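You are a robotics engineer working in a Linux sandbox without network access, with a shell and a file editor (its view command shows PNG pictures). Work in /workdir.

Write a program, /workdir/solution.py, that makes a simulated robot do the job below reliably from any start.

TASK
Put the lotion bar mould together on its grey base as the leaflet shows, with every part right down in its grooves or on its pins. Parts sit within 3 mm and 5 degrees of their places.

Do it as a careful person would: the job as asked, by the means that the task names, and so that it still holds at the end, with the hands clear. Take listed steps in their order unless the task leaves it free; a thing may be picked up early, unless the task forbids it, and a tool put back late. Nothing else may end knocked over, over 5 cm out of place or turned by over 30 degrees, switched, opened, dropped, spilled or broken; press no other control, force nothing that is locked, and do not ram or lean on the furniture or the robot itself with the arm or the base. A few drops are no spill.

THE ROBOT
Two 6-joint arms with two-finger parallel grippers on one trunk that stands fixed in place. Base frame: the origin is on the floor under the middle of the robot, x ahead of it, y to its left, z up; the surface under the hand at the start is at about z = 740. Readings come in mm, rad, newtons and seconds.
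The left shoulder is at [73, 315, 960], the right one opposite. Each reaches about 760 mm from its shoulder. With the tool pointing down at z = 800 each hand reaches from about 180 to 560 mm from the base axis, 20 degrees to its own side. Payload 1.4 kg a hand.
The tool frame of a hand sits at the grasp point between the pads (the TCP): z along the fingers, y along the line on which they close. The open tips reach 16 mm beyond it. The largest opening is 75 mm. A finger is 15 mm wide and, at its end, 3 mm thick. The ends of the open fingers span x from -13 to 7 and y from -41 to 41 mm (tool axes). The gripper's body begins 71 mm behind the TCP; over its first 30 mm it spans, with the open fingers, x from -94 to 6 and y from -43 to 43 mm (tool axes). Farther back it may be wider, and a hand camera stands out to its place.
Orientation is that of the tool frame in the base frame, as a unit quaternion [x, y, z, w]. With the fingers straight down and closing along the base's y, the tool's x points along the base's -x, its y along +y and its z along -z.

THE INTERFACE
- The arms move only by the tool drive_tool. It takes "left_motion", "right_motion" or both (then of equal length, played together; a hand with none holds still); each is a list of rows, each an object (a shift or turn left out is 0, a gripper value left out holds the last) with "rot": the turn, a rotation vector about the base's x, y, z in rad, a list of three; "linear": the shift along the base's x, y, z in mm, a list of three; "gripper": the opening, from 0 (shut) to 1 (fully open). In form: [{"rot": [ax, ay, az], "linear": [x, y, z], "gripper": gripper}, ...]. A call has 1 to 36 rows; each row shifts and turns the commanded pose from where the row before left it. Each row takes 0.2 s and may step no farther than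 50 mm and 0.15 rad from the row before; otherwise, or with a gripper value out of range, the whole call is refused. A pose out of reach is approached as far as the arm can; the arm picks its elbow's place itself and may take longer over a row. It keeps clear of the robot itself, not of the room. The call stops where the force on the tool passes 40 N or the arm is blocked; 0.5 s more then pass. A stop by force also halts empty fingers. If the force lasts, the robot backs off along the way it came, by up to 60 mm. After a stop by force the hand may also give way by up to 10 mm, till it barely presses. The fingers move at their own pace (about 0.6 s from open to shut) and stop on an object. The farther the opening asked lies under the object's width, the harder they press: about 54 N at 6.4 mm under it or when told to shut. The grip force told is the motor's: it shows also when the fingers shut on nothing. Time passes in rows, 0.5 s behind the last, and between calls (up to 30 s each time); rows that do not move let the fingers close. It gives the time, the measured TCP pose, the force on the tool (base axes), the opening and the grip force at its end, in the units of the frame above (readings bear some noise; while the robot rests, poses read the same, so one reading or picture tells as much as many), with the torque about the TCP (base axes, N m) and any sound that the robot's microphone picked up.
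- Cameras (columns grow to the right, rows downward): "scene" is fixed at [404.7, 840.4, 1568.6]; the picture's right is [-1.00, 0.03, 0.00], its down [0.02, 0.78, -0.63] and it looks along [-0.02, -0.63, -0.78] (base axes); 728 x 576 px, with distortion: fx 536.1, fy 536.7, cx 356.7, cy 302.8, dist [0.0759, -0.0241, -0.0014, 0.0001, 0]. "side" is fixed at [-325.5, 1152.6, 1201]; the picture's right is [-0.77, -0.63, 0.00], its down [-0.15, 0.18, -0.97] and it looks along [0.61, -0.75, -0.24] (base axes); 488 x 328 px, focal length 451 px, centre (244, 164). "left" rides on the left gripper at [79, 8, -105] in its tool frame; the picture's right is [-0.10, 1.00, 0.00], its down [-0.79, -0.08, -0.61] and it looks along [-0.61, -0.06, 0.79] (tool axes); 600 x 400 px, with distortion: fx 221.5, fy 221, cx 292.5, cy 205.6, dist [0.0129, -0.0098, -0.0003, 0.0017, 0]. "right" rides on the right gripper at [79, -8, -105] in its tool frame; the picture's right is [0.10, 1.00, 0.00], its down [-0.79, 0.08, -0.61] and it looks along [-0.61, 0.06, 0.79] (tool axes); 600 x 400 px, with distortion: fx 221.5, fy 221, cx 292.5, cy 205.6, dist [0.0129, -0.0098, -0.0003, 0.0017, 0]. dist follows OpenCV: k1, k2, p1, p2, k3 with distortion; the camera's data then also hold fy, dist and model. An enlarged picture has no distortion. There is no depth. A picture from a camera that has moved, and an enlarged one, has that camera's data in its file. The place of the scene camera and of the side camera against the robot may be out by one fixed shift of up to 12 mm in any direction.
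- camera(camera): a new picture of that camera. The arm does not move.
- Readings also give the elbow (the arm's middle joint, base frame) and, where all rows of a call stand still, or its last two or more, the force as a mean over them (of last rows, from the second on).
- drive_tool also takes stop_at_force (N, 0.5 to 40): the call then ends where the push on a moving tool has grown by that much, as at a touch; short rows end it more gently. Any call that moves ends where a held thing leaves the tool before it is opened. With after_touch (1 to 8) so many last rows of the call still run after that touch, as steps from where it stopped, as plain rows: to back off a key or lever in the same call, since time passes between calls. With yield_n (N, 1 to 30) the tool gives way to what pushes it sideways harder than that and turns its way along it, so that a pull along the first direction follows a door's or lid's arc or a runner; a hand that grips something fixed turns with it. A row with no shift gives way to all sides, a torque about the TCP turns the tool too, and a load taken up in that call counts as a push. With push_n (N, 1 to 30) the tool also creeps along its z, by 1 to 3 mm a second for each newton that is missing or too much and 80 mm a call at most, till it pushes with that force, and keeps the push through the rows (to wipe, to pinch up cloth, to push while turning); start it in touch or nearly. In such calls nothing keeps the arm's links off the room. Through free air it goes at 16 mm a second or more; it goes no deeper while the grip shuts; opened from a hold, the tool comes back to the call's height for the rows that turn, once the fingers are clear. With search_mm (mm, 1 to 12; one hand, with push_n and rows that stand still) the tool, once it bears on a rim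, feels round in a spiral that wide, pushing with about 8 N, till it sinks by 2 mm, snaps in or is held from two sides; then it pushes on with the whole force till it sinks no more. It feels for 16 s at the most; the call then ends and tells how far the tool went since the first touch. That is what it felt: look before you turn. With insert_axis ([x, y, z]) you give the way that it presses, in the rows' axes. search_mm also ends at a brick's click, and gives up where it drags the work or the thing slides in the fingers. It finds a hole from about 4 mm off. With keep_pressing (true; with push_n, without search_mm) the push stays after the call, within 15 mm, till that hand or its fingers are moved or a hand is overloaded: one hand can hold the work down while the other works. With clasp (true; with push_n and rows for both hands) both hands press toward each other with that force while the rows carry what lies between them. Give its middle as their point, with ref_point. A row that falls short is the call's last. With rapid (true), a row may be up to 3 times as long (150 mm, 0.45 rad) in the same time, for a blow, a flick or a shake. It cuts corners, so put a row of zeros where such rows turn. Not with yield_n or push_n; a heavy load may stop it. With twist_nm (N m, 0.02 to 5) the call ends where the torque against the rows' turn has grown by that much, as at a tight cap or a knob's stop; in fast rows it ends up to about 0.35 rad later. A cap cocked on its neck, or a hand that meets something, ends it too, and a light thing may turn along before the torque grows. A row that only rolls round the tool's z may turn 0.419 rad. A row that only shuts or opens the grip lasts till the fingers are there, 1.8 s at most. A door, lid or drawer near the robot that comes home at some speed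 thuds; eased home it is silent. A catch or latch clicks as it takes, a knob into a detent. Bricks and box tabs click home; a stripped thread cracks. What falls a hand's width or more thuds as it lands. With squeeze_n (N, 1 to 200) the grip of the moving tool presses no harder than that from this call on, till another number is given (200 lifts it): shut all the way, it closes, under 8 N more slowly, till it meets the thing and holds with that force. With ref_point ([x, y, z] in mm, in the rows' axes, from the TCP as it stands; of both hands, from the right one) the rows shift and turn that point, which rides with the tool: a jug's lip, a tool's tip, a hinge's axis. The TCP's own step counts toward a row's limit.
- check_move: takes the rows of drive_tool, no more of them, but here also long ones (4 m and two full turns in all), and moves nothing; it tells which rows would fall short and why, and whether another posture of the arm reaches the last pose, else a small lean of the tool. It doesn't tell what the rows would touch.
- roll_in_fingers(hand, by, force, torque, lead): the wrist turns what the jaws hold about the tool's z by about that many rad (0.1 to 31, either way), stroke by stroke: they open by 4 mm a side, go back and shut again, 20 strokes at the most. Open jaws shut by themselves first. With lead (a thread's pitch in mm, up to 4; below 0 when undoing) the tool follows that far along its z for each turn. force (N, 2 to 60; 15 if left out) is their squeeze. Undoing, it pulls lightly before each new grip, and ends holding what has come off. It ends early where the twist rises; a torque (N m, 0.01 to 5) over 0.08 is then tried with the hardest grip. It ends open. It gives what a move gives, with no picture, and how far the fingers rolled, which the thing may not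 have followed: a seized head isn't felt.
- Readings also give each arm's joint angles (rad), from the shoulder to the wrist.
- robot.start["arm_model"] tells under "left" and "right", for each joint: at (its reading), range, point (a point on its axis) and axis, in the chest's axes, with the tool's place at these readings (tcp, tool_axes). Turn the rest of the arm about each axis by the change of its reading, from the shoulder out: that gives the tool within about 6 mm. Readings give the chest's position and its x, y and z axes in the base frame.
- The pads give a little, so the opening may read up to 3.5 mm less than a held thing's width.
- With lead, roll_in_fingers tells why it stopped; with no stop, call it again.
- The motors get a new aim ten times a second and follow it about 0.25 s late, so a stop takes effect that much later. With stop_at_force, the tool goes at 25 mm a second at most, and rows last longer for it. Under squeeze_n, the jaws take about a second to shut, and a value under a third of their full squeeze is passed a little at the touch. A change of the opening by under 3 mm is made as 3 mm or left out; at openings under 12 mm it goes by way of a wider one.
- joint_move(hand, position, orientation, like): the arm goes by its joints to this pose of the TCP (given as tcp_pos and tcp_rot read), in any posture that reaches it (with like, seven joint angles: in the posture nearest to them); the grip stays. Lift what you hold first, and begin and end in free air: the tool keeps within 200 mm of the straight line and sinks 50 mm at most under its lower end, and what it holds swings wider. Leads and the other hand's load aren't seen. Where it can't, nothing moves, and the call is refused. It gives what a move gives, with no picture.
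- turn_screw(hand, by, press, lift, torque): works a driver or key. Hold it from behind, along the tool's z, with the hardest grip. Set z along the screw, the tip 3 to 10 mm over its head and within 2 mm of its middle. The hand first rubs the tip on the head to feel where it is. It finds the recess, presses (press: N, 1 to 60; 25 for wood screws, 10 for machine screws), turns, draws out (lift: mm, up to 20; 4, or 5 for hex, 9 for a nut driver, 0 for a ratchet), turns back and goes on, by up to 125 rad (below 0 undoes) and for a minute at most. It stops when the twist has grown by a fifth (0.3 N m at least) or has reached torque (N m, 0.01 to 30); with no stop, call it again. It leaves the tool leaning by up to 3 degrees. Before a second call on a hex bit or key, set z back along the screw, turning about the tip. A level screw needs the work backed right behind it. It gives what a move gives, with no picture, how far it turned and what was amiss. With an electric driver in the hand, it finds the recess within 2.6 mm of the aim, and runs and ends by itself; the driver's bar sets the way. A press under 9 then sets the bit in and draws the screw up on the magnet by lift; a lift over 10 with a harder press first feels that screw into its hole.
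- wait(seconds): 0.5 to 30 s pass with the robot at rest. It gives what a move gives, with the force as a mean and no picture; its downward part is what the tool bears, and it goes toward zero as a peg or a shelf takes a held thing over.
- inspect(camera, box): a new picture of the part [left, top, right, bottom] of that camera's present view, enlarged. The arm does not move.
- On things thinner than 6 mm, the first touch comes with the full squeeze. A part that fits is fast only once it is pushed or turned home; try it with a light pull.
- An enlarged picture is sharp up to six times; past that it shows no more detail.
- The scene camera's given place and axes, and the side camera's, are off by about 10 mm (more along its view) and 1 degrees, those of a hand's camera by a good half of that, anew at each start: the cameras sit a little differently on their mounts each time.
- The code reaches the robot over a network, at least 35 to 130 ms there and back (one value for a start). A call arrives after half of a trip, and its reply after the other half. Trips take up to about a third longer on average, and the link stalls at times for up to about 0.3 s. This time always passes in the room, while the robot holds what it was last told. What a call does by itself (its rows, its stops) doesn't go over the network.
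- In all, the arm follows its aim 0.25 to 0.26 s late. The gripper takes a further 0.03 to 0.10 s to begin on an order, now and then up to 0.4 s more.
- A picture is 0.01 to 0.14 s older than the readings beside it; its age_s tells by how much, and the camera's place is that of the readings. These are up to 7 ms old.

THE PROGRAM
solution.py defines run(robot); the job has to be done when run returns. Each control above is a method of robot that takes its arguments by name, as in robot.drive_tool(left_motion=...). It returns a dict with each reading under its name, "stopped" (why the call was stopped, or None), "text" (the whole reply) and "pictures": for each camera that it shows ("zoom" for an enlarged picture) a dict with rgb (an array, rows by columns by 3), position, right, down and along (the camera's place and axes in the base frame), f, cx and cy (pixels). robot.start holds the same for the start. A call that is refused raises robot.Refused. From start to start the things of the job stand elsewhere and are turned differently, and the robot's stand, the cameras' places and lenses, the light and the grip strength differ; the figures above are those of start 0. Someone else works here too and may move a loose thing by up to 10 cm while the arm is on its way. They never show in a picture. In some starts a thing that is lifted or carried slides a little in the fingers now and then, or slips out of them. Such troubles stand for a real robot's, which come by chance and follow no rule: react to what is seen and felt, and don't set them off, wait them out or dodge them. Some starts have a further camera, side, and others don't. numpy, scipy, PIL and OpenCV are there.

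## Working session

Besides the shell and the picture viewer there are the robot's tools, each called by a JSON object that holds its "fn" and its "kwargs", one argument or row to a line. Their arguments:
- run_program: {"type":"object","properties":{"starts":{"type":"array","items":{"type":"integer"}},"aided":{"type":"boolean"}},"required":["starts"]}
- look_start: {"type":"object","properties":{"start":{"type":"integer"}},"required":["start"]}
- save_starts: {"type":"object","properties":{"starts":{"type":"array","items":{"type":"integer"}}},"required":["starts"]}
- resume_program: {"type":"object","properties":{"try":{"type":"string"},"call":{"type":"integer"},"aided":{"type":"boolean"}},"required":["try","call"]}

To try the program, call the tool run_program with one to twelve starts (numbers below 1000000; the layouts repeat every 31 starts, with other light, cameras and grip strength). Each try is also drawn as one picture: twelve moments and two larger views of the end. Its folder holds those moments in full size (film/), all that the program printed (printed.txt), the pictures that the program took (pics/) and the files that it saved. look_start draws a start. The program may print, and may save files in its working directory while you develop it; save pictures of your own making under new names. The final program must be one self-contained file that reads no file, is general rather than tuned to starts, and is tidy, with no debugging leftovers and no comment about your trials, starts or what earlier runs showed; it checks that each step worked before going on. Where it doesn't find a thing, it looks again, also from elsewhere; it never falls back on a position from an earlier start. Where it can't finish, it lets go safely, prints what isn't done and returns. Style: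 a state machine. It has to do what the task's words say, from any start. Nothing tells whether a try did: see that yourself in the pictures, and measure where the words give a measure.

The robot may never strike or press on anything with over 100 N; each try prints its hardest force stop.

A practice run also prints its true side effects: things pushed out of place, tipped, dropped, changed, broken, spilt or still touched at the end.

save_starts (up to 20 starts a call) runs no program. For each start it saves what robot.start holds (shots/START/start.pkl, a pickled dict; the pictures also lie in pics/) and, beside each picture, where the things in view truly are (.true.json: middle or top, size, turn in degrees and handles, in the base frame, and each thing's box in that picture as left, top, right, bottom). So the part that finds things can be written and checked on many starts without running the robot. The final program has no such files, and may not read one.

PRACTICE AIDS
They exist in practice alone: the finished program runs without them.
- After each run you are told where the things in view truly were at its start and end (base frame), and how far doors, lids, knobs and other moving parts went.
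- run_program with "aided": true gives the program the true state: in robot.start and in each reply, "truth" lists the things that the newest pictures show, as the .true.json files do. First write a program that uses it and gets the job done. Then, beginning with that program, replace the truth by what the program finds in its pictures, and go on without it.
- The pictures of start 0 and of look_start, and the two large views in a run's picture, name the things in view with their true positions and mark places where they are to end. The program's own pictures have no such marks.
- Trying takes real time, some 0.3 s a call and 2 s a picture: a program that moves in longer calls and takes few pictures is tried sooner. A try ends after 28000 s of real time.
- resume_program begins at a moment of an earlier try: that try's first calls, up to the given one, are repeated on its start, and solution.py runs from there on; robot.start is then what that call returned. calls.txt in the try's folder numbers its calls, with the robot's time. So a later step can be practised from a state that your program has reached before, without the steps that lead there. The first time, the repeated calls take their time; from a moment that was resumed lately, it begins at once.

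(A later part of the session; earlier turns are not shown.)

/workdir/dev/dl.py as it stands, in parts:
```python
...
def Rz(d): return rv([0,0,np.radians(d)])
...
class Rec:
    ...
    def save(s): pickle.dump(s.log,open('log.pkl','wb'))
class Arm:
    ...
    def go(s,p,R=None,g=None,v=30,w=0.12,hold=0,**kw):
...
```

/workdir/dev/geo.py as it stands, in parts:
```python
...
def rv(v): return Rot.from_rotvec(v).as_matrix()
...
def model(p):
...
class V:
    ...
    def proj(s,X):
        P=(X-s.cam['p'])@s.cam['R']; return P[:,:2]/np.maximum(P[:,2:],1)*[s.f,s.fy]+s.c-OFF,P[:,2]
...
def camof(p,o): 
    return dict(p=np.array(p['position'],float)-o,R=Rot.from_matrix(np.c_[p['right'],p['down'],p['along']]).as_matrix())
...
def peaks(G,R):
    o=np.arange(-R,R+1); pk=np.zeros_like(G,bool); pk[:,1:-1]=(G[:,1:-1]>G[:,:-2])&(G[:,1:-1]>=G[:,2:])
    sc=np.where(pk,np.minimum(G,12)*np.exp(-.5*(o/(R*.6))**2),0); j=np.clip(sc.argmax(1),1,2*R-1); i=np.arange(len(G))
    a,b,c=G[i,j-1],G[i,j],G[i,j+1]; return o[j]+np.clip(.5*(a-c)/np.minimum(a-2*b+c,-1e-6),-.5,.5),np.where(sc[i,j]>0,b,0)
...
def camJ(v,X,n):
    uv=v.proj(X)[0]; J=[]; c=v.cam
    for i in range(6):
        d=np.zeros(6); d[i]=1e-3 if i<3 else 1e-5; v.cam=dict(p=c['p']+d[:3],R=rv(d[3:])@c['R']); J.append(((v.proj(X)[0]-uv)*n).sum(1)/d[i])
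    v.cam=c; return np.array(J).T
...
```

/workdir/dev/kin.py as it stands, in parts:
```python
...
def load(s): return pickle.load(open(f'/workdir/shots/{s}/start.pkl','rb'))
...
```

View /workdir/pics/m0.png

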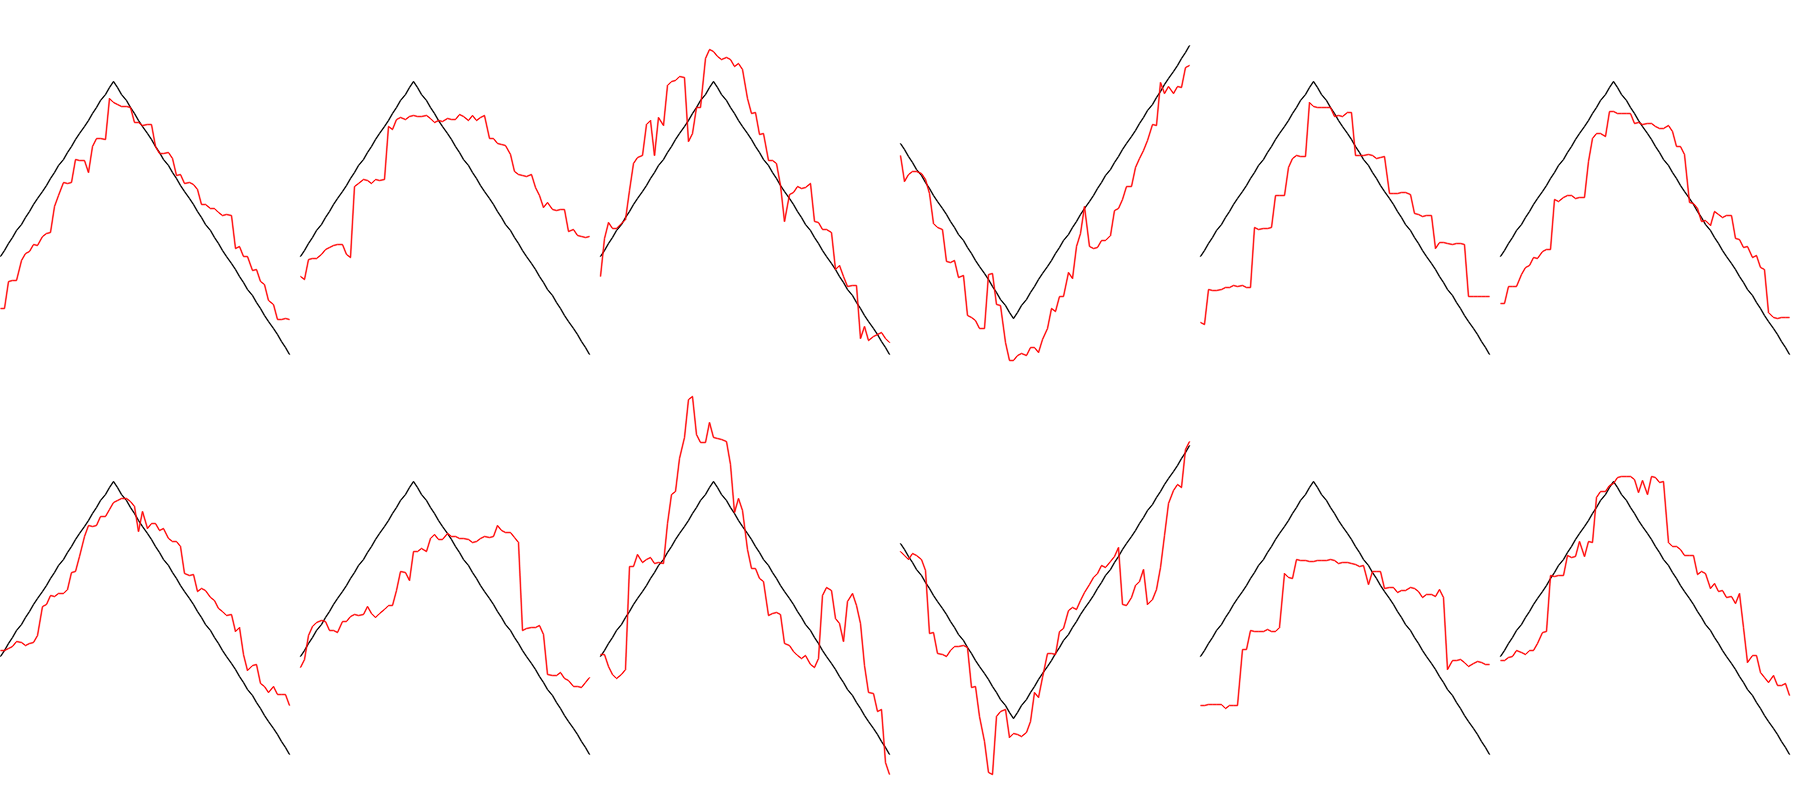

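```bash
cd /workdir/dev; df -h /workdir | tail -1; cat > ffit.py <<'E'
import os; os.environ['OMP_NUM_THREADS']='1'; os.environ['OPENBLAS_NUM_THREADS']='1'
from geo import *
from kin import load
from scipy.optimize import least_squares
rng=np.random.default_rng(0)
def toolcam(pic,tp,R):
    c=camof(pic,0); return dict(p=R.T@(c['p']-tp),R=R.T@c['R'])
views=[]
for s in range(31):
    d=load(s)
    for h in ('left','right'):
        R=Rot.from_matrix(np.array(d['arm_model'][h]['tool_axes']).T).as_matrix()
        c=toolcam(d['pictures'][h],np.array(d[h+'_tcp_pos']),R); v=V(d['pictures'][h],c); v.w=d[h+'_width']; v.nom=dict(c); v.name=(s,h); views.append(v)
for h in (0,1):
    print(np.mean([v.cam['p'] for v in views[h::2]],0),np.std([v.cam['p'] for v in views[h::2]],0),np.mean([v.cam['R'] for v in views[h::2]],0).round(4).tolist(),np.std([v.cam['R'] for v in views[h::2]],0).max(), np.std([v.f for v in views[h::2]]))
# tips from dark mask
rows=[]
for v in views:
    m=(v.im.max(2)<75).astype(np.uint8); _,l=cv2.connectedComponents(m); k=np.bincount(l[-3][m[-3]>0]).argmax(); m=l==k
    uv=v.proj(np.array([[0,-37.5,16],[0,37.5,16.]]))[0]; mid=int(uv[:,0].mean()); T=[]
    for a,b in((mid-110,mid-15),(mid+15,mid+110)):
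        ys,xs=np.nonzero(m[:,a:b]); T.append((xs[ys==ys.min()].mean()+a,ys.min()))
    rows.append(np.array(T)-uv)
rows=np.array(rows).reshape(-1,4); print(np.median(rows,0),np.percentile(rows,[5,95],axis=0))
pickle.dump(views,open('/tmp/fviews.pkl','wb'))
W=np.concatenate([np.concatenate([v.rgb[120:400,80:520] for v in views[i:i+4]],1) for i in (0,4,8)],0); Image.fromarray(W).save('../pics/m0.png')
E
python3 ffit.py
```

```text
/dev/vda        252G  2.4G   79G   3% /
[  79.2     7.84 -105.02] [0.7  0.69 0.19] [[-0.0972, -0.787, -0.6093], [0.9953, -0.0768, -0.0595], [0.0001, -0.6122, 0.7907]] 0.0009770170754562497 0.0
[  79.23   -7.73 -104.52] [0.16 0.17 0.18] [[0.0978, -0.7869, -0.6092], [0.9952, 0.0774, 0.0598], [0.0001, -0.6122, 0.7907]] 0.0009617898286137698 0.0
[-3.67 -5.    4.96 -6.38] [[-15.45 -14.93  -6.32 -34.79]
 [  7.83   2.77  36.41   3.08]]
```

View /workdir/pics/m0.png

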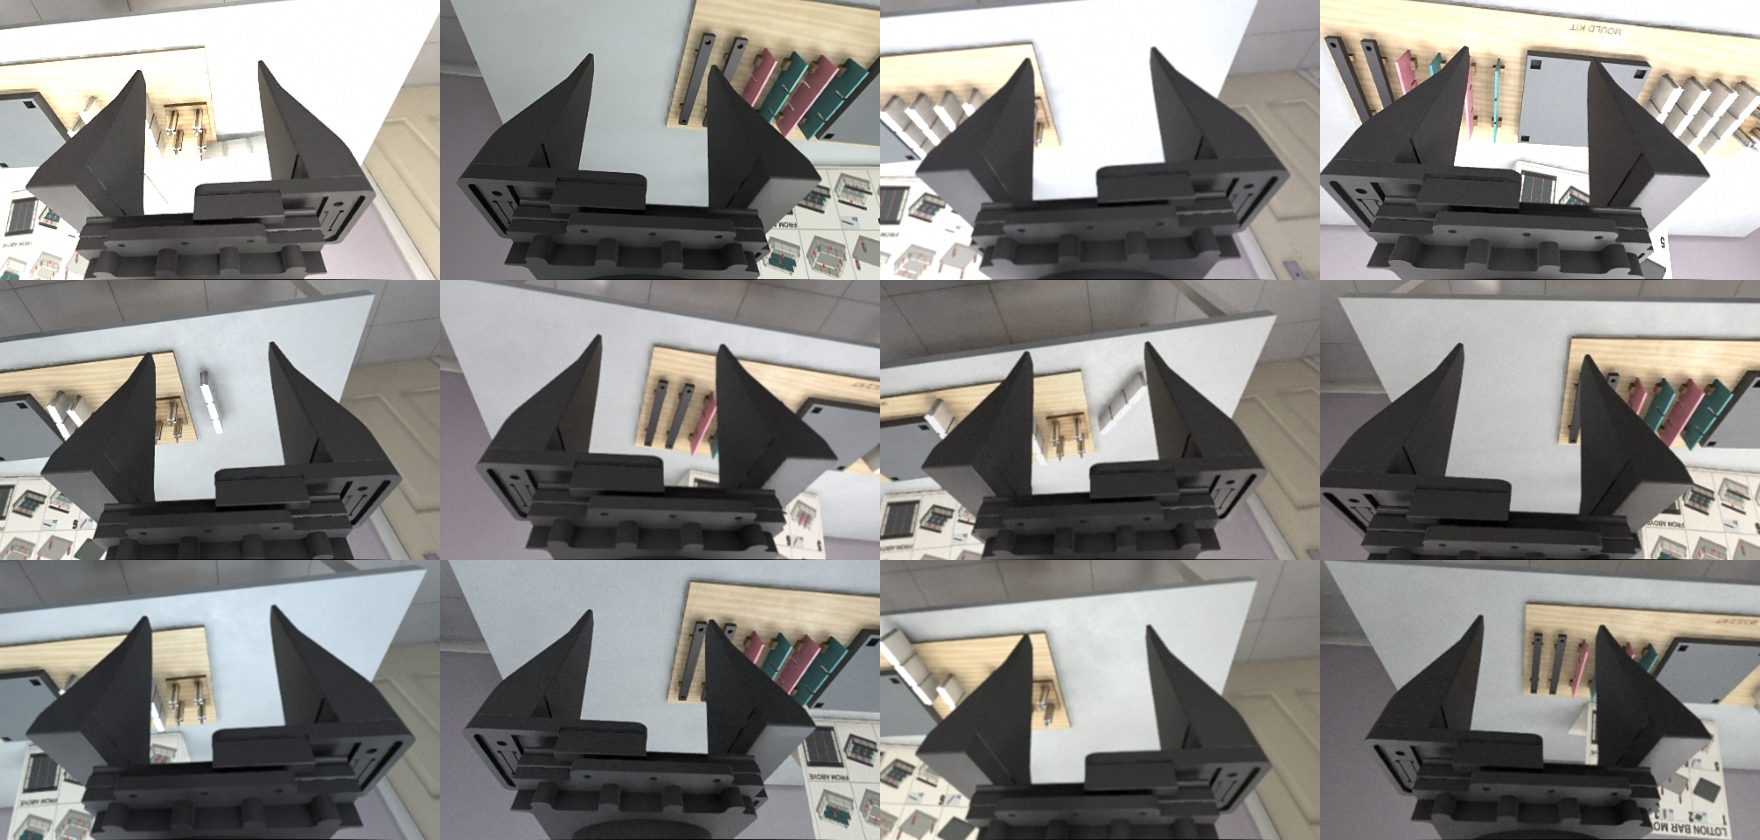

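```bash
cd /workdir/dev; cat > ffit2.py <<'E'
import os; os.environ['OMP_NUM_THREADS']='1'; os.environ['OPENBLAS_NUM_THREADS']='1'
from geo import *
import geo
rng=np.random.default_rng(0)
views=pickle.load(open('/tmp/fviews.pkl','rb'))
ZA=np.array([15.5,8,0,-8,-16,-24,-32,-42,-54.]); ZB=np.array([15.5,8,0,-8,-16,-24,-32.])
P=np.r_[[-6,-9,-13,-19,-27,-37,-48,-62,-80],[3,4,5.5,8,12,18,24],4.,0.]
def edges(P,w):
    A=np.c_[P[:9],np.zeros(9),ZA]; B=np.c_[P[16]+P[17]*(16-ZB)/50,P[9:16],ZB]
    L=np.r_[A[::-1],[[P[16],0,16]],[[P[16],P[9]-.5,16]],B]
    E=np.stack([L[:-1],L[1:]],1); E=np.delete(E,10,0); E[:,:,1]+=w/2
    return np.r_[E,(E*[1,-1,1])[:,::-1]]
def samp(v,E,step=3):
    a,b=v.proj(E[:,0])[0],v.proj(E[:,1])[0]; n=np.maximum(1,np.round(np.linalg.norm(a-b,axis=1)/step)).astype(int)
    e=np.repeat(np.arange(len(E)),n); t=np.concatenate([(np.arange(k)+.5)/k for k in n]); X=E[e,0]+t[:,None]*(E[e,1]-E[e,0])
    d=(b-a)[e]; d/=np.linalg.norm(d,axis=1)[:,None]; return e,t,X,v.proj(X)[0],np.c_[-d[:,1],d[:,0]]
def sprof(v,uv,n,R):
    o=np.arange(-R-1,R+2.); m=(uv[:,None]+o[None,:,None]*n[:,None]).astype(np.float32); I=cv2.remap(v.im.mean(2),m[...,0],m[...,1],cv2.INTER_LINEAR,borderMode=cv2.BORDER_REPLICATE)
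    return np.maximum(0,SG*(I[:,2:]-I[:,:-2])/2),I[:,1:-1]
v=views[4]; e,t,X,uv,n=samp(v,edges(P,75)); SG=1; G,I=sprof(v,uv,n,12); SG=np.sign((I[:,-1]-I[:,0]).mean()); print('SG',SG)
def search(v,sig):
    for it in range(3):
        e,t,X,uv,n=samp(v,edges(P,v.w)); R=45; G,I=sprof(v,uv,n,R); G=G/(G+8)*(np.roll(I,int(3*SG),1)<90); G=cv2.GaussianBlur(G,(0,1),3-it); J=camJ(v,X,n)[:,:3]
        mu=np.zeros(3); C=np.eye(3)*(sig*.3**it)**2
        for k in range(4):
            D=rng.multivariate_normal(mu,C,1500); S=G[np.arange(len(G)),np.clip(np.round(D@J.T).astype(int)+R,0,2*R)].mean(1); b=D[np.argsort(-S)[:25]]; mu=b[:5].mean(0); C=np.cov(b.T)
        v.cam['p']=v.cam['p']+mu
    return S.max()
for outer in range(3):
    for v in views: v.cam=dict(v.nom); v.sc=search(v,7)
    for R in (7,6,5,4,3,3,3,2,2,2):
        N=6*len(views)+len(P); H=np.zeros((N,N)); g=np.zeros(N); st=[]
        for i,v in enumerate(views):
            E=edges(P,v.w); e,t,X,uv,n=samp(v,E); r,s=peaks(sprof(v,uv,n,R)[0],R); w=np.clip(s/10,0,1)**2/(1+(r/(R/4))**2)**2*4
            J=np.zeros((len(e),6+len(P))); J[:,:6]=camJ(v,X,n)
            for j in range(len(P)):
                Q=P.copy(); Q[j]+=.01; E2=edges(Q,v.w); J[:,6+j]=((v.proj(E2[e,0]+t[:,None]*(E2[e,1]-E2[e,0]))[0]-uv)*n).sum(1)/.01
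            ix=np.r_[6*i:6*i+6,N-len(P):N]; H[np.ix_(ix,ix)]+=J.T@(J*w[:,None]); g[ix]+=J.T@(w*r); st.append(np.median(abs(r[s>4])))
            x=np.r_[v.cam['p']-v.nom['p'],Rot.from_matrix(v.cam['R']@v.nom['R'].T).as_rotvec()]; wi=1/np.r_[5,5,5,.006,.006,.006]**2; H[ix[:6],ix[:6]]+=wi; g[ix[:6]]-=wi*x; v.x=x
        H[-len(P):,-len(P):]+=np.eye(len(P))*.05; d=np.linalg.solve(H,g); P=P+d[-len(P):]
        for i,v in enumerate(views): v.cam=dict(p=v.cam['p']+d[6*i:6*i+3],R=rv(d[6*i+3:6*i+6])@v.cam['R'])
    X=np.array([v.x for v in views]); X[:,3:]*=57.3; print(P,'res',np.median(st),np.max(st),'min sc',min(v.sc for v in views)); print(X.mean(0),X.std(0))
for v in views:
    if v.name[0] in(4,10,15): print(v.name,v.x[:3],v.x[3:]*57.3)
W=[]
for v in views[:6]:
    im=cv2.resize(v.rgb,None,fx=2,fy=2,interpolation=cv2.INTER_CUBIC)
    for u in (samp(v,edges(P,v.w),2)[3]+.5)*2-.5: cv2.circle(im,tuple(int(round(a)) for a in u),0,(255,0,0),-1)
    W.append(im[300:720,200:1000])
Image.fromarray(np.concatenate([np.concatenate(W[i:i+2],1) for i in (0,2)],0)).save('../pics/m0.png')
E
time python3 ffit2.py; python3 an4.py | grep ' 1 rms' | cut -c1-220
```

```text
SG -1.0
[ -4.81 -11.71 -18.5  -23.5  -28.53 -33.6  -38.86 -45.36 -59.7    2.68   3.4    4.15   4.84   5.8    8.26  10.68   6.16   5.15] res 0.08360892720520496 0.12578166276216507 min sc 0.2697238
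[-0.01  0.17  0.62 -0.02  0.01  0.  ] [4.4  3.49 5.5  0.51 0.29 0.23]
[ -4.81 -11.71 -18.49 -23.49 -28.53 -33.6  -38.85 -45.36 -59.51   2.68   3.4    4.15   4.84   5.8    8.26  10.68   6.16   5.15] res 0.08273938857018948 0.12588130682706833 min sc 0.4993117
[-0.    0.17  0.61 -0.02  0.01  0.  ] [4.4  3.49 5.5  0.51 0.29 0.23]
[ -4.81 -11.7  -18.49 -23.49 -28.53 -33.6  -38.85 -45.36 -59.52   2.68   3.4    4.15   4.84   5.8    8.27  10.69   6.16   5.15] res 0.08257013373076916 0.12441365048289299 min sc 0.5006144
[-0.    0.17  0.61 -0.02  0.01  0.  ] [4.4  3.49 5.5  0.51 0.29 0.23]
(4, 'left') [-6.7   0.1   3.16] [-0.34 -0.56 -0.01]
(4, 'right') [-2.71  0.87 -3.6 ] [-0.12  0.14  0.18]
(10, 'left') [ 0.82  3.46 -8.97] [-0.26 -0.04 -0.09]
(10, 'right') [-6.81 -6.19  2.31] [ 0.45 -0.08 -0.02]
(15, 'left') [-5.7  -7.11  9.12] [-0.27  0.06 -0.22]
(15, 'right') [ 8.3  -1.62 -6.17] [0.31 0.42 0.18]
4 left 1 rms [2.46 1.6  1.41 0.54 0.75 0.19] dq [ 0.9  -1.37  0.6  -1.12  1.72  0.83] mount [-6.63  0.67  0.81] [ 0.   -0.32 -0.04]
4 right 1 rms [2.61 0.88 1.78 0.4  0.58 0.16] dq [-0.01 -0.23 -0.46  0.06  0.41  0.37] mount [-3.4  -0.29 -5.95] [-0.63  0.32  0.04]
10 left 1 rms [0.74 1.19 0.77 0.26 0.08 0.13] dq [-0.12  0.67 -1.19  0.54  0.2   0.18] mount [  0.28   5.41 -13.02] [ 0.55  0.14 -0.11]
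10 right 1 rms [0.66 0.53 0.51 0.16 0.12 0.14] dq [ 0.02 -0.44 -0.42 -0.03  0.56  1.69] mount [-7.19 -7.25 -0.21] [-0.21  0.16  0.2 ]
15 left 1 rms [1.21 2.69 0.75 0.13 0.22 0.14] dq [-0.19  2.09 -2.44  1.25 -0.31 -0.32] mount [-7.41 -4.55  3.4 ] [-0.17  0.44  0.07]
15 right 1 rms [4.5  1.4  1.84 0.24 0.53 0.35] dq [ 0.19  1.26 -1.75  1.05  1.66 -0.63] mount [  7.98  -2.99 -12.17] [-0.22  0.09  0.06]
real	0m19.794s
user	0m19.334s
sys	0m0.411s
```

View /workdir/pics/m0.png

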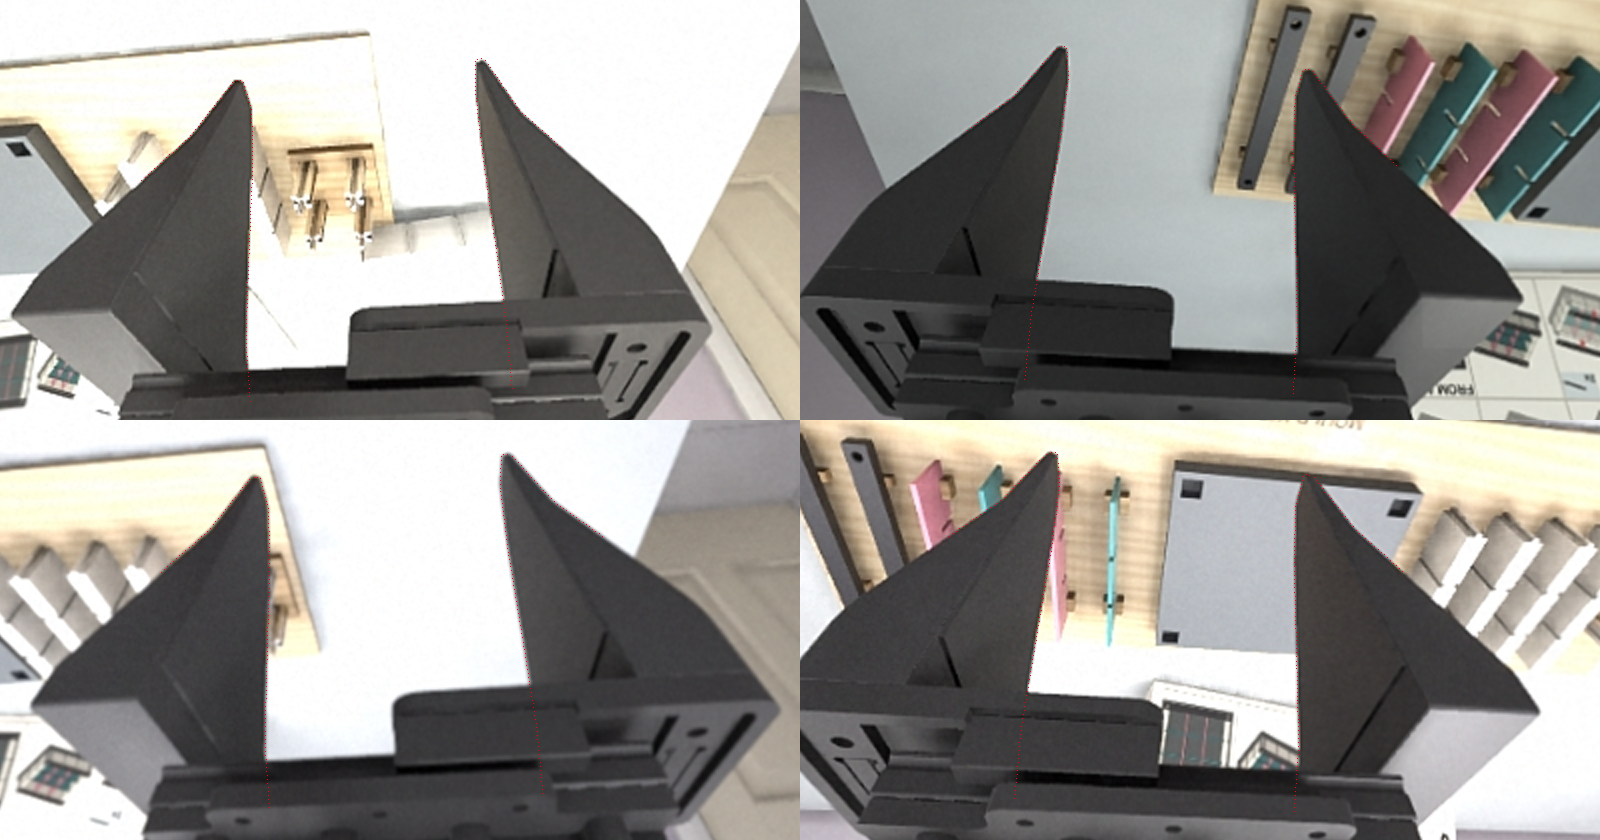

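```bash
mkdir -p /workdir/src; cd /workdir/src; cat > a_geometry.py <<'E'
"""Puts the lotion bar mould together: posts, walls, teal dividers, pink dividers, lock bars.

The hand cameras do all the sensing. Edge models of the kit are fitted to their pictures,
and one Kalman filter holds the poses of all parts along with the errors of both arms.
A state machine (class Assembly, at the end) plans, picks, fits and checks part after part.
Lengths are in mm; angles are in rad, or in degrees where a name or a docstring says so.
"""
import itertools
from collections import namedtuple

import cv2
import numpy as np
from scipy.spatial import cKDTree

DEG = np.pi / 180


class Trouble(Exception):
    """A step did not work; the state machine decides what to do about it."""


# ------------------------------------------------------------------ rigid motions (4 x 4)

def pose(position=(0, 0, 0), turn=(0, 0, 0)):
    result = np.eye(4)
    result[:3, :3] = cv2.Rodrigues(np.array(turn, float))[0]
    result[:3, 3] = position
    return result


def shift(x=0.0, y=0.0, z=0.0):
    return pose((x, y, z))


def turned(x=0.0, y=0.0, z=0.0):
    """A turn by a rotation vector given in degrees."""
    return pose(turn=(x * DEG, y * DEG, z * DEG))


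def inverse(motion):
    result = np.eye(4)
    result[:3, :3] = motion[:3, :3].T
    result[:3, 3] = -motion[:3, 3] @ motion[:3, :3]
    return result


def apply(motion, points):
    return np.asarray(points, float) @ motion[:3, :3].T + motion[:3, 3]


def turn_of(motion):
    return cv2.Rodrigues(np.ascontiguousarray(motion[:3, :3]))[0].ravel()


def angle_of(motion):
    return np.linalg.norm(turn_of(motion))


def heading_of(motion):
    """The direction of the x axis seen from above, in degrees."""
    return np.arctan2(motion[1, 0], motion[0, 0]) / DEG


def blend(first, second, share):
    step = inverse(first) @ second
    return first @ pose(step[:3, 3] * share, turn_of(step) * share)


def skew(v):
    return np.array([[0, -v[2], v[1]], [v[2], 0, -v[0]], [-v[1], v[0], 0]])


def adjoint(motion):
    """Carries a twist (shift, turn) from a frame's own axes into those of its surroundings."""
    result = np.zeros((6, 6))
    result[:3, :3] = result[3:, 3:] = motion[:3, :3]
    result[:3, 3:] = skew(motion[:3, 3]) @ motion[:3, :3]
    return result


def angle_about(axis, first, second):
    return np.arctan2(axis @ skew(first) @ second, first @ second - (first @ axis) * (second @ axis))


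def spread(mm, degrees):
    """Standard deviations of a twist; each argument is one number or three."""
    return np.r_[np.broadcast_to(mm, 3), np.broadcast_to(degrees, 3) * DEG]


# ------------------------------------------------------------------ the kit
# A part's frame lies in the middle of its underside, with x along it and z up.

BOARD_HEIGHT = 9.0
BASE_HALF, BASE_TOP = 102.0, 20.0
SOCKET_AT, SOCKET_HALF, SOCKET_FLOOR = 87.0, 8.5, 8.0
POST_HALF, POST_TOP, PIN_TOP = 7.9, 54.0, 67.0
WALL_HALF, WALL_HEIGHT, GROOVE_AT = 8.0, 42.0, 27.0
RIM = BASE_TOP + WALL_HEIGHT


def box(x, y, z):
    """Lower and upper corner from three ranges; a single number r stands for (-r, r)."""
    return np.array([sorted(r) if np.ndim(r) else (-r, r) for r in (x, y, z)], float).T


def prism_edges(outline, low, high):
    edges = []
    for a, b in zip(outline, np.roll(outline, -1, 0)):
        edges += [[(*a, high), (*b, high)], [(*a, low), (*a, high)], [(*a, low), (*b, low)]]
    return edges


def box_edges(corners):
    (x0, y0, z0), (x1, y1, z1) = corners
    return prism_edges([(x0, y0), (x1, y0), (x1, y1), (x0, y1)], z0, z1)


def ring_edges(x, radius, z):
    points = [(x + radius * np.cos(a), radius * np.sin(a), z) for a in np.linspace(0, 2 * np.pi, 13)]
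    return [[a, b] for a, b in zip(points, points[1:])]


def mirrored(quarter):
    """A whole outline from its part in the first quadrant."""
    quarter = np.array(quarter, float)
    return np.r_[quarter, (quarter * (-1, 1))[::-1], -quarter, (quarter * (1, -1))[::-1]]


class Shape:
    """Edges to look for in pictures, and boxes that fill the solid."""

    def __init__(self, name, edges, boxes, headings=(0, 180)):
        self.name = name
        self.edges = np.array(edges, float).reshape(-1, 2, 3)
        self.boxes = np.array(boxes, float).reshape(-1, 2, 3)
        self.symmetries = [turned(z=heading) for heading in headings]
        points = np.r_[self.edges, self.boxes].reshape(-1, 3)
        self.low, self.high = points.min(0), points.max(0)
        self.middle = (self.low + self.high) / 2
        self.corners = np.array(list(itertools.product(*zip(self.low, self.high))))


SIGNS = list(itertools.product((-1, 1), repeat=2))
QUARTER_TURNS = (0, 90, 180, 270)


def base_shape():
    inner, outer = SOCKET_AT - SOCKET_HALF, SOCKET_AT + SOCKET_HALF
    height = (0, BASE_TOP)
    edges = box_edges(box(BASE_HALF, BASE_HALF, height))
    for sx, sy in SIGNS:
        edges += box_edges(box((sx * inner, sx * outer), (sy * inner, sy * outer), (SOCKET_FLOOR, BASE_TOP)))
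    boxes = [box(BASE_HALF, BASE_HALF, (0, SOCKET_FLOOR)), box(inner, BASE_HALF, height),
             box(BASE_HALF, inner, height)]
    for s in (-1, 1):
        lip = (s * outer, s * BASE_HALF)
        boxes += [box(lip, BASE_HALF, height), box(BASE_HALF, lip, height)]
    return Shape("base", edges, boxes, QUARTER_TURNS)


def post_shape():
    half, core, height = POST_HALF, 3.0, (0, POST_TOP)
    outline = mirrored([(core, core), (half, core), (half, half), (core, half)])
    outline = [p for p, q in zip(outline, np.roll(outline, -1, 0)) if any(p != q)]
    outline = [p for quarter in QUARTER_TURNS for p in apply(turned(z=quarter), [
        (core, core, 0), (half, core, 0), (half, half, 0), (core, half, 0), (core, core, 0)])[:, :2]]
    edges = prism_edges(outline, *height) + ring_edges(0, 1.7, PIN_TOP) + ring_edges(0, 3.0, PIN_TOP - 1.3)
    boxes = [box(core, core, height), box(2.2, 2.2, (0, PIN_TOP - 1.3))]
    boxes += [box((sx * core, sx * half), (sy * core, sy * half), height) for sx, sy in SIGNS]
    return Shape("corner post", edges, boxes, QUARTER_TURNS)


def wall_shape():
    tip, end, tongue, web, height = 82.4, 78.6, 2.35, 4.5, (0, WALL_HEIGHT)
    near, far = GROOVE_AT - 2.55, GROOVE_AT + 2.55
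    outline = mirrored([(tip, tongue), (end, tongue), (end, WALL_HALF), (far, WALL_HALF), (far, web),
                        (near, web), (near, WALL_HALF)])
    boxes = [box(tip, tongue, height), box(end, web, height), box(near, WALL_HALF, height),
             box((far, end), WALL_HALF, height), box((-far, -end), WALL_HALF, height)]
    return Shape("wall", prism_edges(outline, *height), boxes)


def divider_shape(name, slots_up):
    end, half, near, far = 82.0, 1.95, GROOVE_AT - 2.7, GROOVE_AT + 2.7
    back, slot, lip = (0, 20.6, WALL_HEIGHT) if slots_up else (WALL_HEIGHT, 21.4, 0)
    side = [(end, back), (end, lip), (far, lip), (far, slot), (near, slot), (near, lip)]
    outline = side + [(-x, z) for x, z in side[::-1]]
    edges = np.array(prism_edges(outline, -half, half))[:, :, [0, 2, 1]]
    boxes = [box(end, half, (back, slot))]
    boxes += [box(x, half, (back, lip)) for x in (near, (far, end), (-far, -end))]
    return Shape(name, edges, boxes)


def bar_shape():
    solid = box(98, 9, (0, 10))
    edges = box_edges(solid) + ring_edges(SOCKET_AT, 4.6, 10) + ring_edges(-SOCKET_AT, 4.6, 10)
    return Shape("lock bar", edges, [solid])


BASE, POST, WALL, BAR = base_shape(), post_shape(), wall_shape(), bar_shape()
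TEAL, PINK = divider_shape("teal divider", True), divider_shape("pink divider", False)

# Where the board's holders take the parts; the board's frame lies under the base's middle.
STOWED = ([(POST, shift(x, y)) for y in (344, 392) for x in (-28, 28)]
          + [(WALL, shift(y=147 + 49 * i)) for i in range(4)]
          + [(shape, shift(y=-147 - 48 * i)) for i, shape in enumerate((TEAL, PINK, TEAL, PINK))]
          + [(BAR, shift(0, y, 8)) for y in (-341, -391)])


def board_shape():
    solids = [box((-160, 130), 420, (-BOARD_HEIGHT, 0)), box(44, (328, 408), (0, 6))]
    for shape, place in STOWED:
        y = place[1, 3]
        if shape in (TEAL, PINK):
            solids += [box((sx * 49, sx * 69), (y + sy * 2.4, y + sy * 10), (0, 11.5)) for sx, sy in SIGNS]
        elif shape is BAR:
            solids += [box((s * 55.2, s * 64.8), (y - 12.9, y + 12.9), (0, 8)) for s in (-1, 1)]
    return Shape("board", [edge for solid in solids for edge in box_edges(solid)], solids, (0,))


BOARD = board_shape()

# The leaflet's steps: the shape of the part, and its seats in the base's frame.
ACROSS = turned(z=90)
STEPS = [
    (POST, [shift(sx * SOCKET_AT, sy * SOCKET_AT, SOCKET_FLOOR) for sx, sy in SIGNS]),
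    (WALL, [turned(z=side) @ shift(0, SOCKET_AT, BASE_TOP) for side in QUARTER_TURNS]),
    (TEAL, [shift(s * GROOVE_AT, 0, BASE_TOP) @ ACROSS for s in (1, -1)]),
    (PINK, [shift(0, s * GROOVE_AT, BASE_TOP) for s in (1, -1)]),
    (BAR, [shift(s * SOCKET_AT, 0, RIM) @ ACROSS for s in (1, -1)]),
]
E
python3 - <<'E'
import re
s=open('/workdir/src/a_geometry.py').read()
a=s.index("    outline = mirrored([(core, core), (half, core)"); b=s.index("    edges = prism_edges(outline, *height) + ring_edges(0, 1.7")
s=s[:a]+"""    corner = [(core, core, 0), (half, core, 0), (half, half, 0), (core, half, 0), (core, core, 0)]
    outline = [point[:2] for quarter in QUARTER_TURNS for point in apply(turned(z=quarter), corner)]
"""+s[b:]
open('/workdir/src/a_geometry.py','w').write(s)
E
cat > b_kin.py <<'E'


# ------------------------------------------------------------------ arm kinematics

class Kinematics:
    """One arm: a yaw joint, three parallel pitch joints, and a wrist of two crossing axes."""

    JOINTS = [0, 1, 3, 4, 5, 6]

    def __init__(self, model, chest):
        self.home = np.array(model["at"])[self.JOINTS]
        self.limits = np.array(model["range"])[self.JOINTS]
        self.points = apply(chest, model["point"])[self.JOINTS]
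        axes = (np.array(model["axis"]) @ chest[:3, :3].T)[self.JOINTS]
        self.axes = axes / np.linalg.norm(axes, axis=1)[:, None]
        self.tool = chest @ pose(model["tcp"], turn_of(np.array(model["tool_axes"]).T))
        self.wrist = self.points[4] + self.axes[4] * ((self.points[5] - self.points[4]) @ self.axes[4])
        self.upper, self.fore = self.points[2] - self.points[1], self.points[3] - self.points[2]
        self.straight = self.home[2] - angle_about(self.axes[2], self.upper, self.fore)

    def _joint(self, index, change):
        motion = pose(turn=self.axes[index] * change)
        motion[:3, 3] = self.points[index] - motion[:3, :3] @ self.points[index]
        return motion

    def forward(self, joints):
        """The tool's pose, and its twist for a unit turn of each joint."""
        motion, screws = np.eye(4), np.zeros((6, 6))
        for index, change in enumerate(joints - self.home):
            axis = motion[:3, :3] @ self.axes[index]
            screws[:, index] = np.r_[skew(apply(motion, self.points[index])) @ axis, axis]
            motion = motion @ self._joint(index, change)
        return motion @ self.tool, screws

    def solve(self, tool):
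        """Joint angles for a pose of the tool, elbow up; None if the arm is too short."""
        motion = tool @ inverse(self.tool)
        foot, pitch_axis = self.points[0], self.axes[1]
        yaw = angle_about(self.axes[0], self.wrist - foot, apply(motion, self.wrist) - foot)
        motion = self._joint(0, -yaw) @ motion
        pointing = motion[:3, :3] @ self.axes[5]
        pitch = angle_about(pitch_axis, self.axes[5], pointing)
        pitched = pose(turn=pitch_axis * pitch)[:3, :3]
        rest = pitched.T @ motion[:3, :3]
        swing = angle_about(self.axes[4], self.axes[5], rest @ self.axes[5])
        roll = angle_about(self.axes[5], rest.T @ self.axes[4], self.axes[4])
        span = apply(motion, self.wrist) + pitched @ (self.points[3] - self.wrist) - self.points[1]
        upper, fore = np.linalg.norm(self.upper), np.linalg.norm(self.fore)
        cosine = (span @ span - upper ** 2 - fore ** 2) / (2 * upper * fore)
        if abs(cosine) >= 1:
            return None
        elbow = self.straight + np.arccos(cosine) - self.home[2]
        bent = self.upper + pose(turn=pitch_axis * elbow)[:3, :3] @ self.fore
        shoulder = angle_about(pitch_axis, bent, span)
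        return self.home + (yaw, shoulder, elbow, pitch - shoulder - elbow, swing, roll)

    def margin(self, joints):
        """Degrees left to the nearest joint limit, a straight elbow counting as one."""
        if joints is None:
            return -np.inf
        to_limits = np.minimum(joints - self.limits[:, 0], self.limits[:, 1] - joints)
        return min(to_limits.min(), (joints[2] - self.straight - 15 * DEG) / 2) / DEG
E
cat > /workdir/dev/build.py <<'E'
import glob
def source(): return ''.join(open(f).read() for f in sorted(glob.glob('/workdir/src/[a-z]_*.py')))
if __name__=='__main__': open('/workdir/dev/prog.py','w').write(source())
E
cd /workdir/dev; python3 build.py; cat > reach.py <<'E'
import os; os.environ['OMP_NUM_THREADS']='1'; os.environ['OPENBLAS_NUM_THREADS']='1'
from prog import *
import pickle,time
np.set_printoptions(precision=2,suppress=True,linewidth=200)
d=pickle.load(open('/workdir/shots/0/start.pkl','rb'))
K={h:Kinematics(d['arm_model'][h],pose(d['chest position'])) for h in('left','right')}
rng=np.random.default_rng(0)
for h,k in K.items():
    e=[]
    for i in range(200):
        q=k.home+rng.uniform(-.7,.7,6)*[1,.7,1,.3,1,1]; s=k.solve(k.forward(q)[0]); e.append(abs(s-q).max())
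    print(h,max(e),k.straight)
DOWN=turned(y=180)
def grasp(shape,s,l): return shift(s,0,(POST_TOP if shape is POST else shape.high[2])+(4 if shape is not BAR else 8))@turned(y=-l)@DOWN
def marg(h,shape,T,s,l):
    g=grasp(shape,s,l); k=K[h]
    return max(min(k.margin(k.solve(shift(z=z)@T@S@g)) for z in(0,55)) for S in shape.symmetries)
def opts(shape):
    S={POST:[0],WALL:[-50,-12,12,45],TEAL:[-50,-12,12,45],PINK:[-55,-10,0],BAR:[-55,-12,12,45]}[shape]
    return [(s,l) for s in S for l in(-15,0,10,18,25)]
if __name__=='__main__':
  for bx,by in[(452,80),(452,130),(502,-170),(502,-70),(502,-20),(502,30),(502,80),(502,130),(552,-70),(552,-20),(552,80)]:
    B=shift(bx,by,749)
    pk={(h,sh):np.array([[marg(h,sh,B@T,s,l) for s,l in opts(sh)] for s2,T in STOWED if s2 is sh]) for h in K for sh,_ in STEPS}
    print('==',bx,by,'pick',[(sh.name[:4],np.maximum(pk['left',sh].max(1),pk['right',sh].max(1)).round(0).astype(int).tolist()) for sh,_ in STEPS])
    for pull in (60,100,130):
        W=B@shift(-pull); out=[]
        for sh,seats in STEPS:
            o=[]
            for T in seats:
                m={h:np.array([marg(h,sh,W@T,s,l) for s,l in opts(sh)]) for h in K}
                direct=max(np.minimum(m[h],pk[h,sh]).max() for h in K); anyh=max(m[h].max() for h in K)
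                o.append('%2.0f'%max(direct,-9)+('' if direct>7 else '/%2.0f'%max(anyh,-9)))
            out.append(sh.name[:4]+' '+' '.join(o))
        print('  ',pull,' | '.join(out))
E
time python3 reach.py
```

```text
left 0.00025995586013038974 0.23990783318273
right 0.00029233506707360135 0.23965090220667729
== 452 80 pick [('corn', [42, 34, 39, 31]), ('wall', [47, 45, 45, 47]), ('teal', [37, 45]), ('pink', [42, 46]), ('lock', [46, 46])]
   60 corn 39 40 16 34 | wall 44 44 34 24 | teal 21 29 | pink 19 28 | lock  7/24 36
   100 corn 42 34 23 39 | wall 40 40 37 31 | teal 28 34 | pink 22 31 | lock 17 40
   130 corn 42 33 27 42 | wall 40 39 39 36 | teal 31 37 | pink 25 33 | lock 23 42
== 452 130 pick [('corn', [39, 31, 35, 27]), ('wall', [44, 45, 47, 45]), ('teal', [32, 41]), ('pink', [38, 45]), ('lock', [45, 46])]
   60 corn 39 38 23 36 | wall 44 42 40 26 | teal 28 28 | pink 21 21 | lock -9/25 30
   100 corn 39 30 29 39 | wall 40 37 43 33 | teal 28 28 | pink 21 23 | lock  8 34
   130 corn 39 27 33 39 | wall 36 34 45 37 | teal 28 31 | pink 21 25 | lock 15 36
== 502 -170 pick [('corn', [35, 26, 37, 28]), ('wall', [26, 27, 32, 36]), ('teal', [42, 39]), ('pink', [42, 37]), ('lock', [35, 30])]
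   60 corn -9/44 24 -9/29 -9/18 | wall 26 26 26 16 | teal 29 37 | pink 42 42 | lock 15 35
   100 corn -9/42 29 -9/35 -8/26 | wall 26 26 26 25 | teal 35 38 | pink 42 38 | lock 24 35
   130 corn -9/38 32 -9/40  0/30 | wall 26 26 26 26 | teal 37 39 | pink 38 37 | lock 29 35
== 502 -70 pick [('corn', [38, 29, 38, 29]), ('wall', [32, 36, 39, 41]), ('teal', [41, 42]), ('pink', [42, 42]), ('lock', [41, 38])]
   60 corn  9 36 -9/25  8 | wall 32 32  8  8 | teal 26 35 | pink 35 40 | lock 11 41
   100 corn 16 38 -9/31 18 | wall 36 36  8  8 | teal 32 40 | pink 39 42 | lock 21 41
   130 corn 20 38 -9/36 23 | wall 39 39  8 15 | teal 37 42 | pink 42 42 | lock 27 40
== 502 -20 pick [('corn', [38, 29, 37, 28]), ('wall', [36, 39, 41, 42]), ('teal', [38, 42]), ('pink', [41, 43]), ('lock', [43, 41])]
   60 corn 20 38 -9/21 16 | wall 37 37 11 -2/10 | teal 23 32 | pink 30 36 | lock  6/10 39
   100 corn 25 38 -9/28 24 | wall 41 41 17 14 | teal 30 37 | pink 34 40 | lock 18 43
   130 corn 28 38 -9/32 29 | wall 42 42 20 21 | teal 34 41 | pink 36 42 | lock 24 43
== 502 30 pick [('corn', [37, 28, 35, 26]), ('wall', [39, 41, 42, 42]), ('teal', [35, 41]), ('pink', [39, 42]), ('lock', [44, 43])]
   60 corn 27 37 -9/15 22 | wall 41 40 21  8 | teal 18 28 | pink 22 30 | lock -9/11 35
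   100 corn 32 37 -1/23 29 | wall 42 42 26 19 | teal 25 33 | pink 27 34 | lock 12 40
   130 corn 35 37 10 33 | wall 42 42 29 25 | teal 30 37 | pink 29 37 | lock 19 43
== 502 80 pick [('corn', [35, 26, 32, 23]), ('wall', [41, 42, 42, 41]), ('teal', [31, 38]), ('pink', [36, 41]), ('lock', [43, 44])]
   60 corn 33 35  2/ 6 25 | wall 42 42 29 13 | teal 11 22 | pink 12 23 | lock -9/15 30
   100 corn 35 35 14 32 | wall 42 42 33 22 | teal 20 28 | pink 17 27 | lock  2/22 35
   130 corn 35 35 20 35 | wall 38 38 36 28 | teal 25 32 | pink 21 30 | lock 13 38
== 502 130 pick [('corn', [32, 23, 28, 18]), ('wall', [42, 42, 41, 39]), ('teal', [25, 35]), ('pink', [32, 39]), ('lock', [42, 43])]
   60 corn 32 32 13 28 | wall 42 42 35 15 | teal 21 21 | pink 13 13 | lock -9/16 24
   100 corn 32 32 21 32 | wall 38 41 39 24 | teal 21 21 | pink 13 18 | lock -9/23 29
   130 corn 32 32 26 32 | wall 38 37 41 30 | teal 21 26 | pink 13 21 | lock -1/29 32
== 552 -70 pick [('corn', [30, 19, 30, 19]), ('wall', [24, 29, 32, 34]), ('teal', [33, 35]), ('pink', [35, 35]), ('lock', [34, 31])]
   60 corn -2/43 30 -9/14 -9/-9 | wall 26 25 -9/38 -9/-9 | teal 15 27 | pink 29 35 | lock -9/-9 34
   100 corn  7/46 30 -9/23  4/ 4 | wall 31 31 -9/43 -9/13 | teal 24 33 | pink 34 35 | lock  7 34
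   130 corn 13 30 -9/28 13 | wall 34 34 -9/46 -9/17 | teal 29 35 | pink 35 35 | lock 17 34
== 552 -20 pick [('corn', [30, 19, 29, 18]), ('wall', [29, 32, 34, 35]), ('teal', [31, 35]), ('pink', [34, 36]), ('lock', [36, 34])]
   60 corn 11 30 -9/ 8 -2/-2 | wall 31 30 -9/35 -9/-9 | teal 10 23 | pink 23 30 | lock -9/-9 32
   100 corn 19 30 -9/19 14 | wall 35 35  9 -9/ 9 | teal 21 30 | pink 28 35 | lock -0/ 8 36
   130 corn 23 30 -9/25 21 | wall 35 35 14  8 | teal 26 34 | pink 32 36 | lock 13 36
== 552 80 pick [('corn', [27, 16, 24, 11]), ('wall', [34, 35, 35, 34]), ('teal', [23, 31]), ('pink', [29, 34]), ('lock', [36, 37])]
   60 corn 27 27 -9/-9 14 | wall 35 35 22 -9/-9 | teal -9/17 12 | pink -4/35 15 | lock -9/-9 23
   100 corn 27 27 -9/ 1 23 | wall 35 35 28 10 | teal  7 20 | pink 10 22 | lock -9/12 29
   130 corn 27 27  9 27 | wall 35 35 31 18 | teal 16 25 | pink 15 25 | lock -9/17 33
real	0m9.289s
user	0m8.971s
sys	0m0.114s
```

```bash
cd /workdir; cat > solution.py <<'E'
import sys; sys.path.insert(0,'/workdir/dev')
from dl import *
def run(robot):
    rb=Rec(robot)
    try:
        for h,sy in (('left',1),('right',-1)):
            A=Arm(rb,h)
            A.go((330,sy*150,960),DOWN,g=1,hold=2); rb.tag=('survey',h); rb.camera(camera=h)
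            for b in ([0,0,600,400],[60,0,540,320],[120,0,480,240],[0,0,600,200]): rb.inspect(camera=h,box=b)
            A.go((400,sy*640,840),Rz(sy*30)@DOWN,g=1,hold=2)
            for g in (1,.7,.45,.22,.06):
                A.go(A.p,g=g,hold=4); rb.tag=('finger',h,rb.last[h+'_width']); rb.camera(camera=h); rb.inspect(camera=h,box=[120,140,480,380])
            A.go((300,sy*550,960),g=1)
    finally: rb.save()
E
```

```text
(no output)
```

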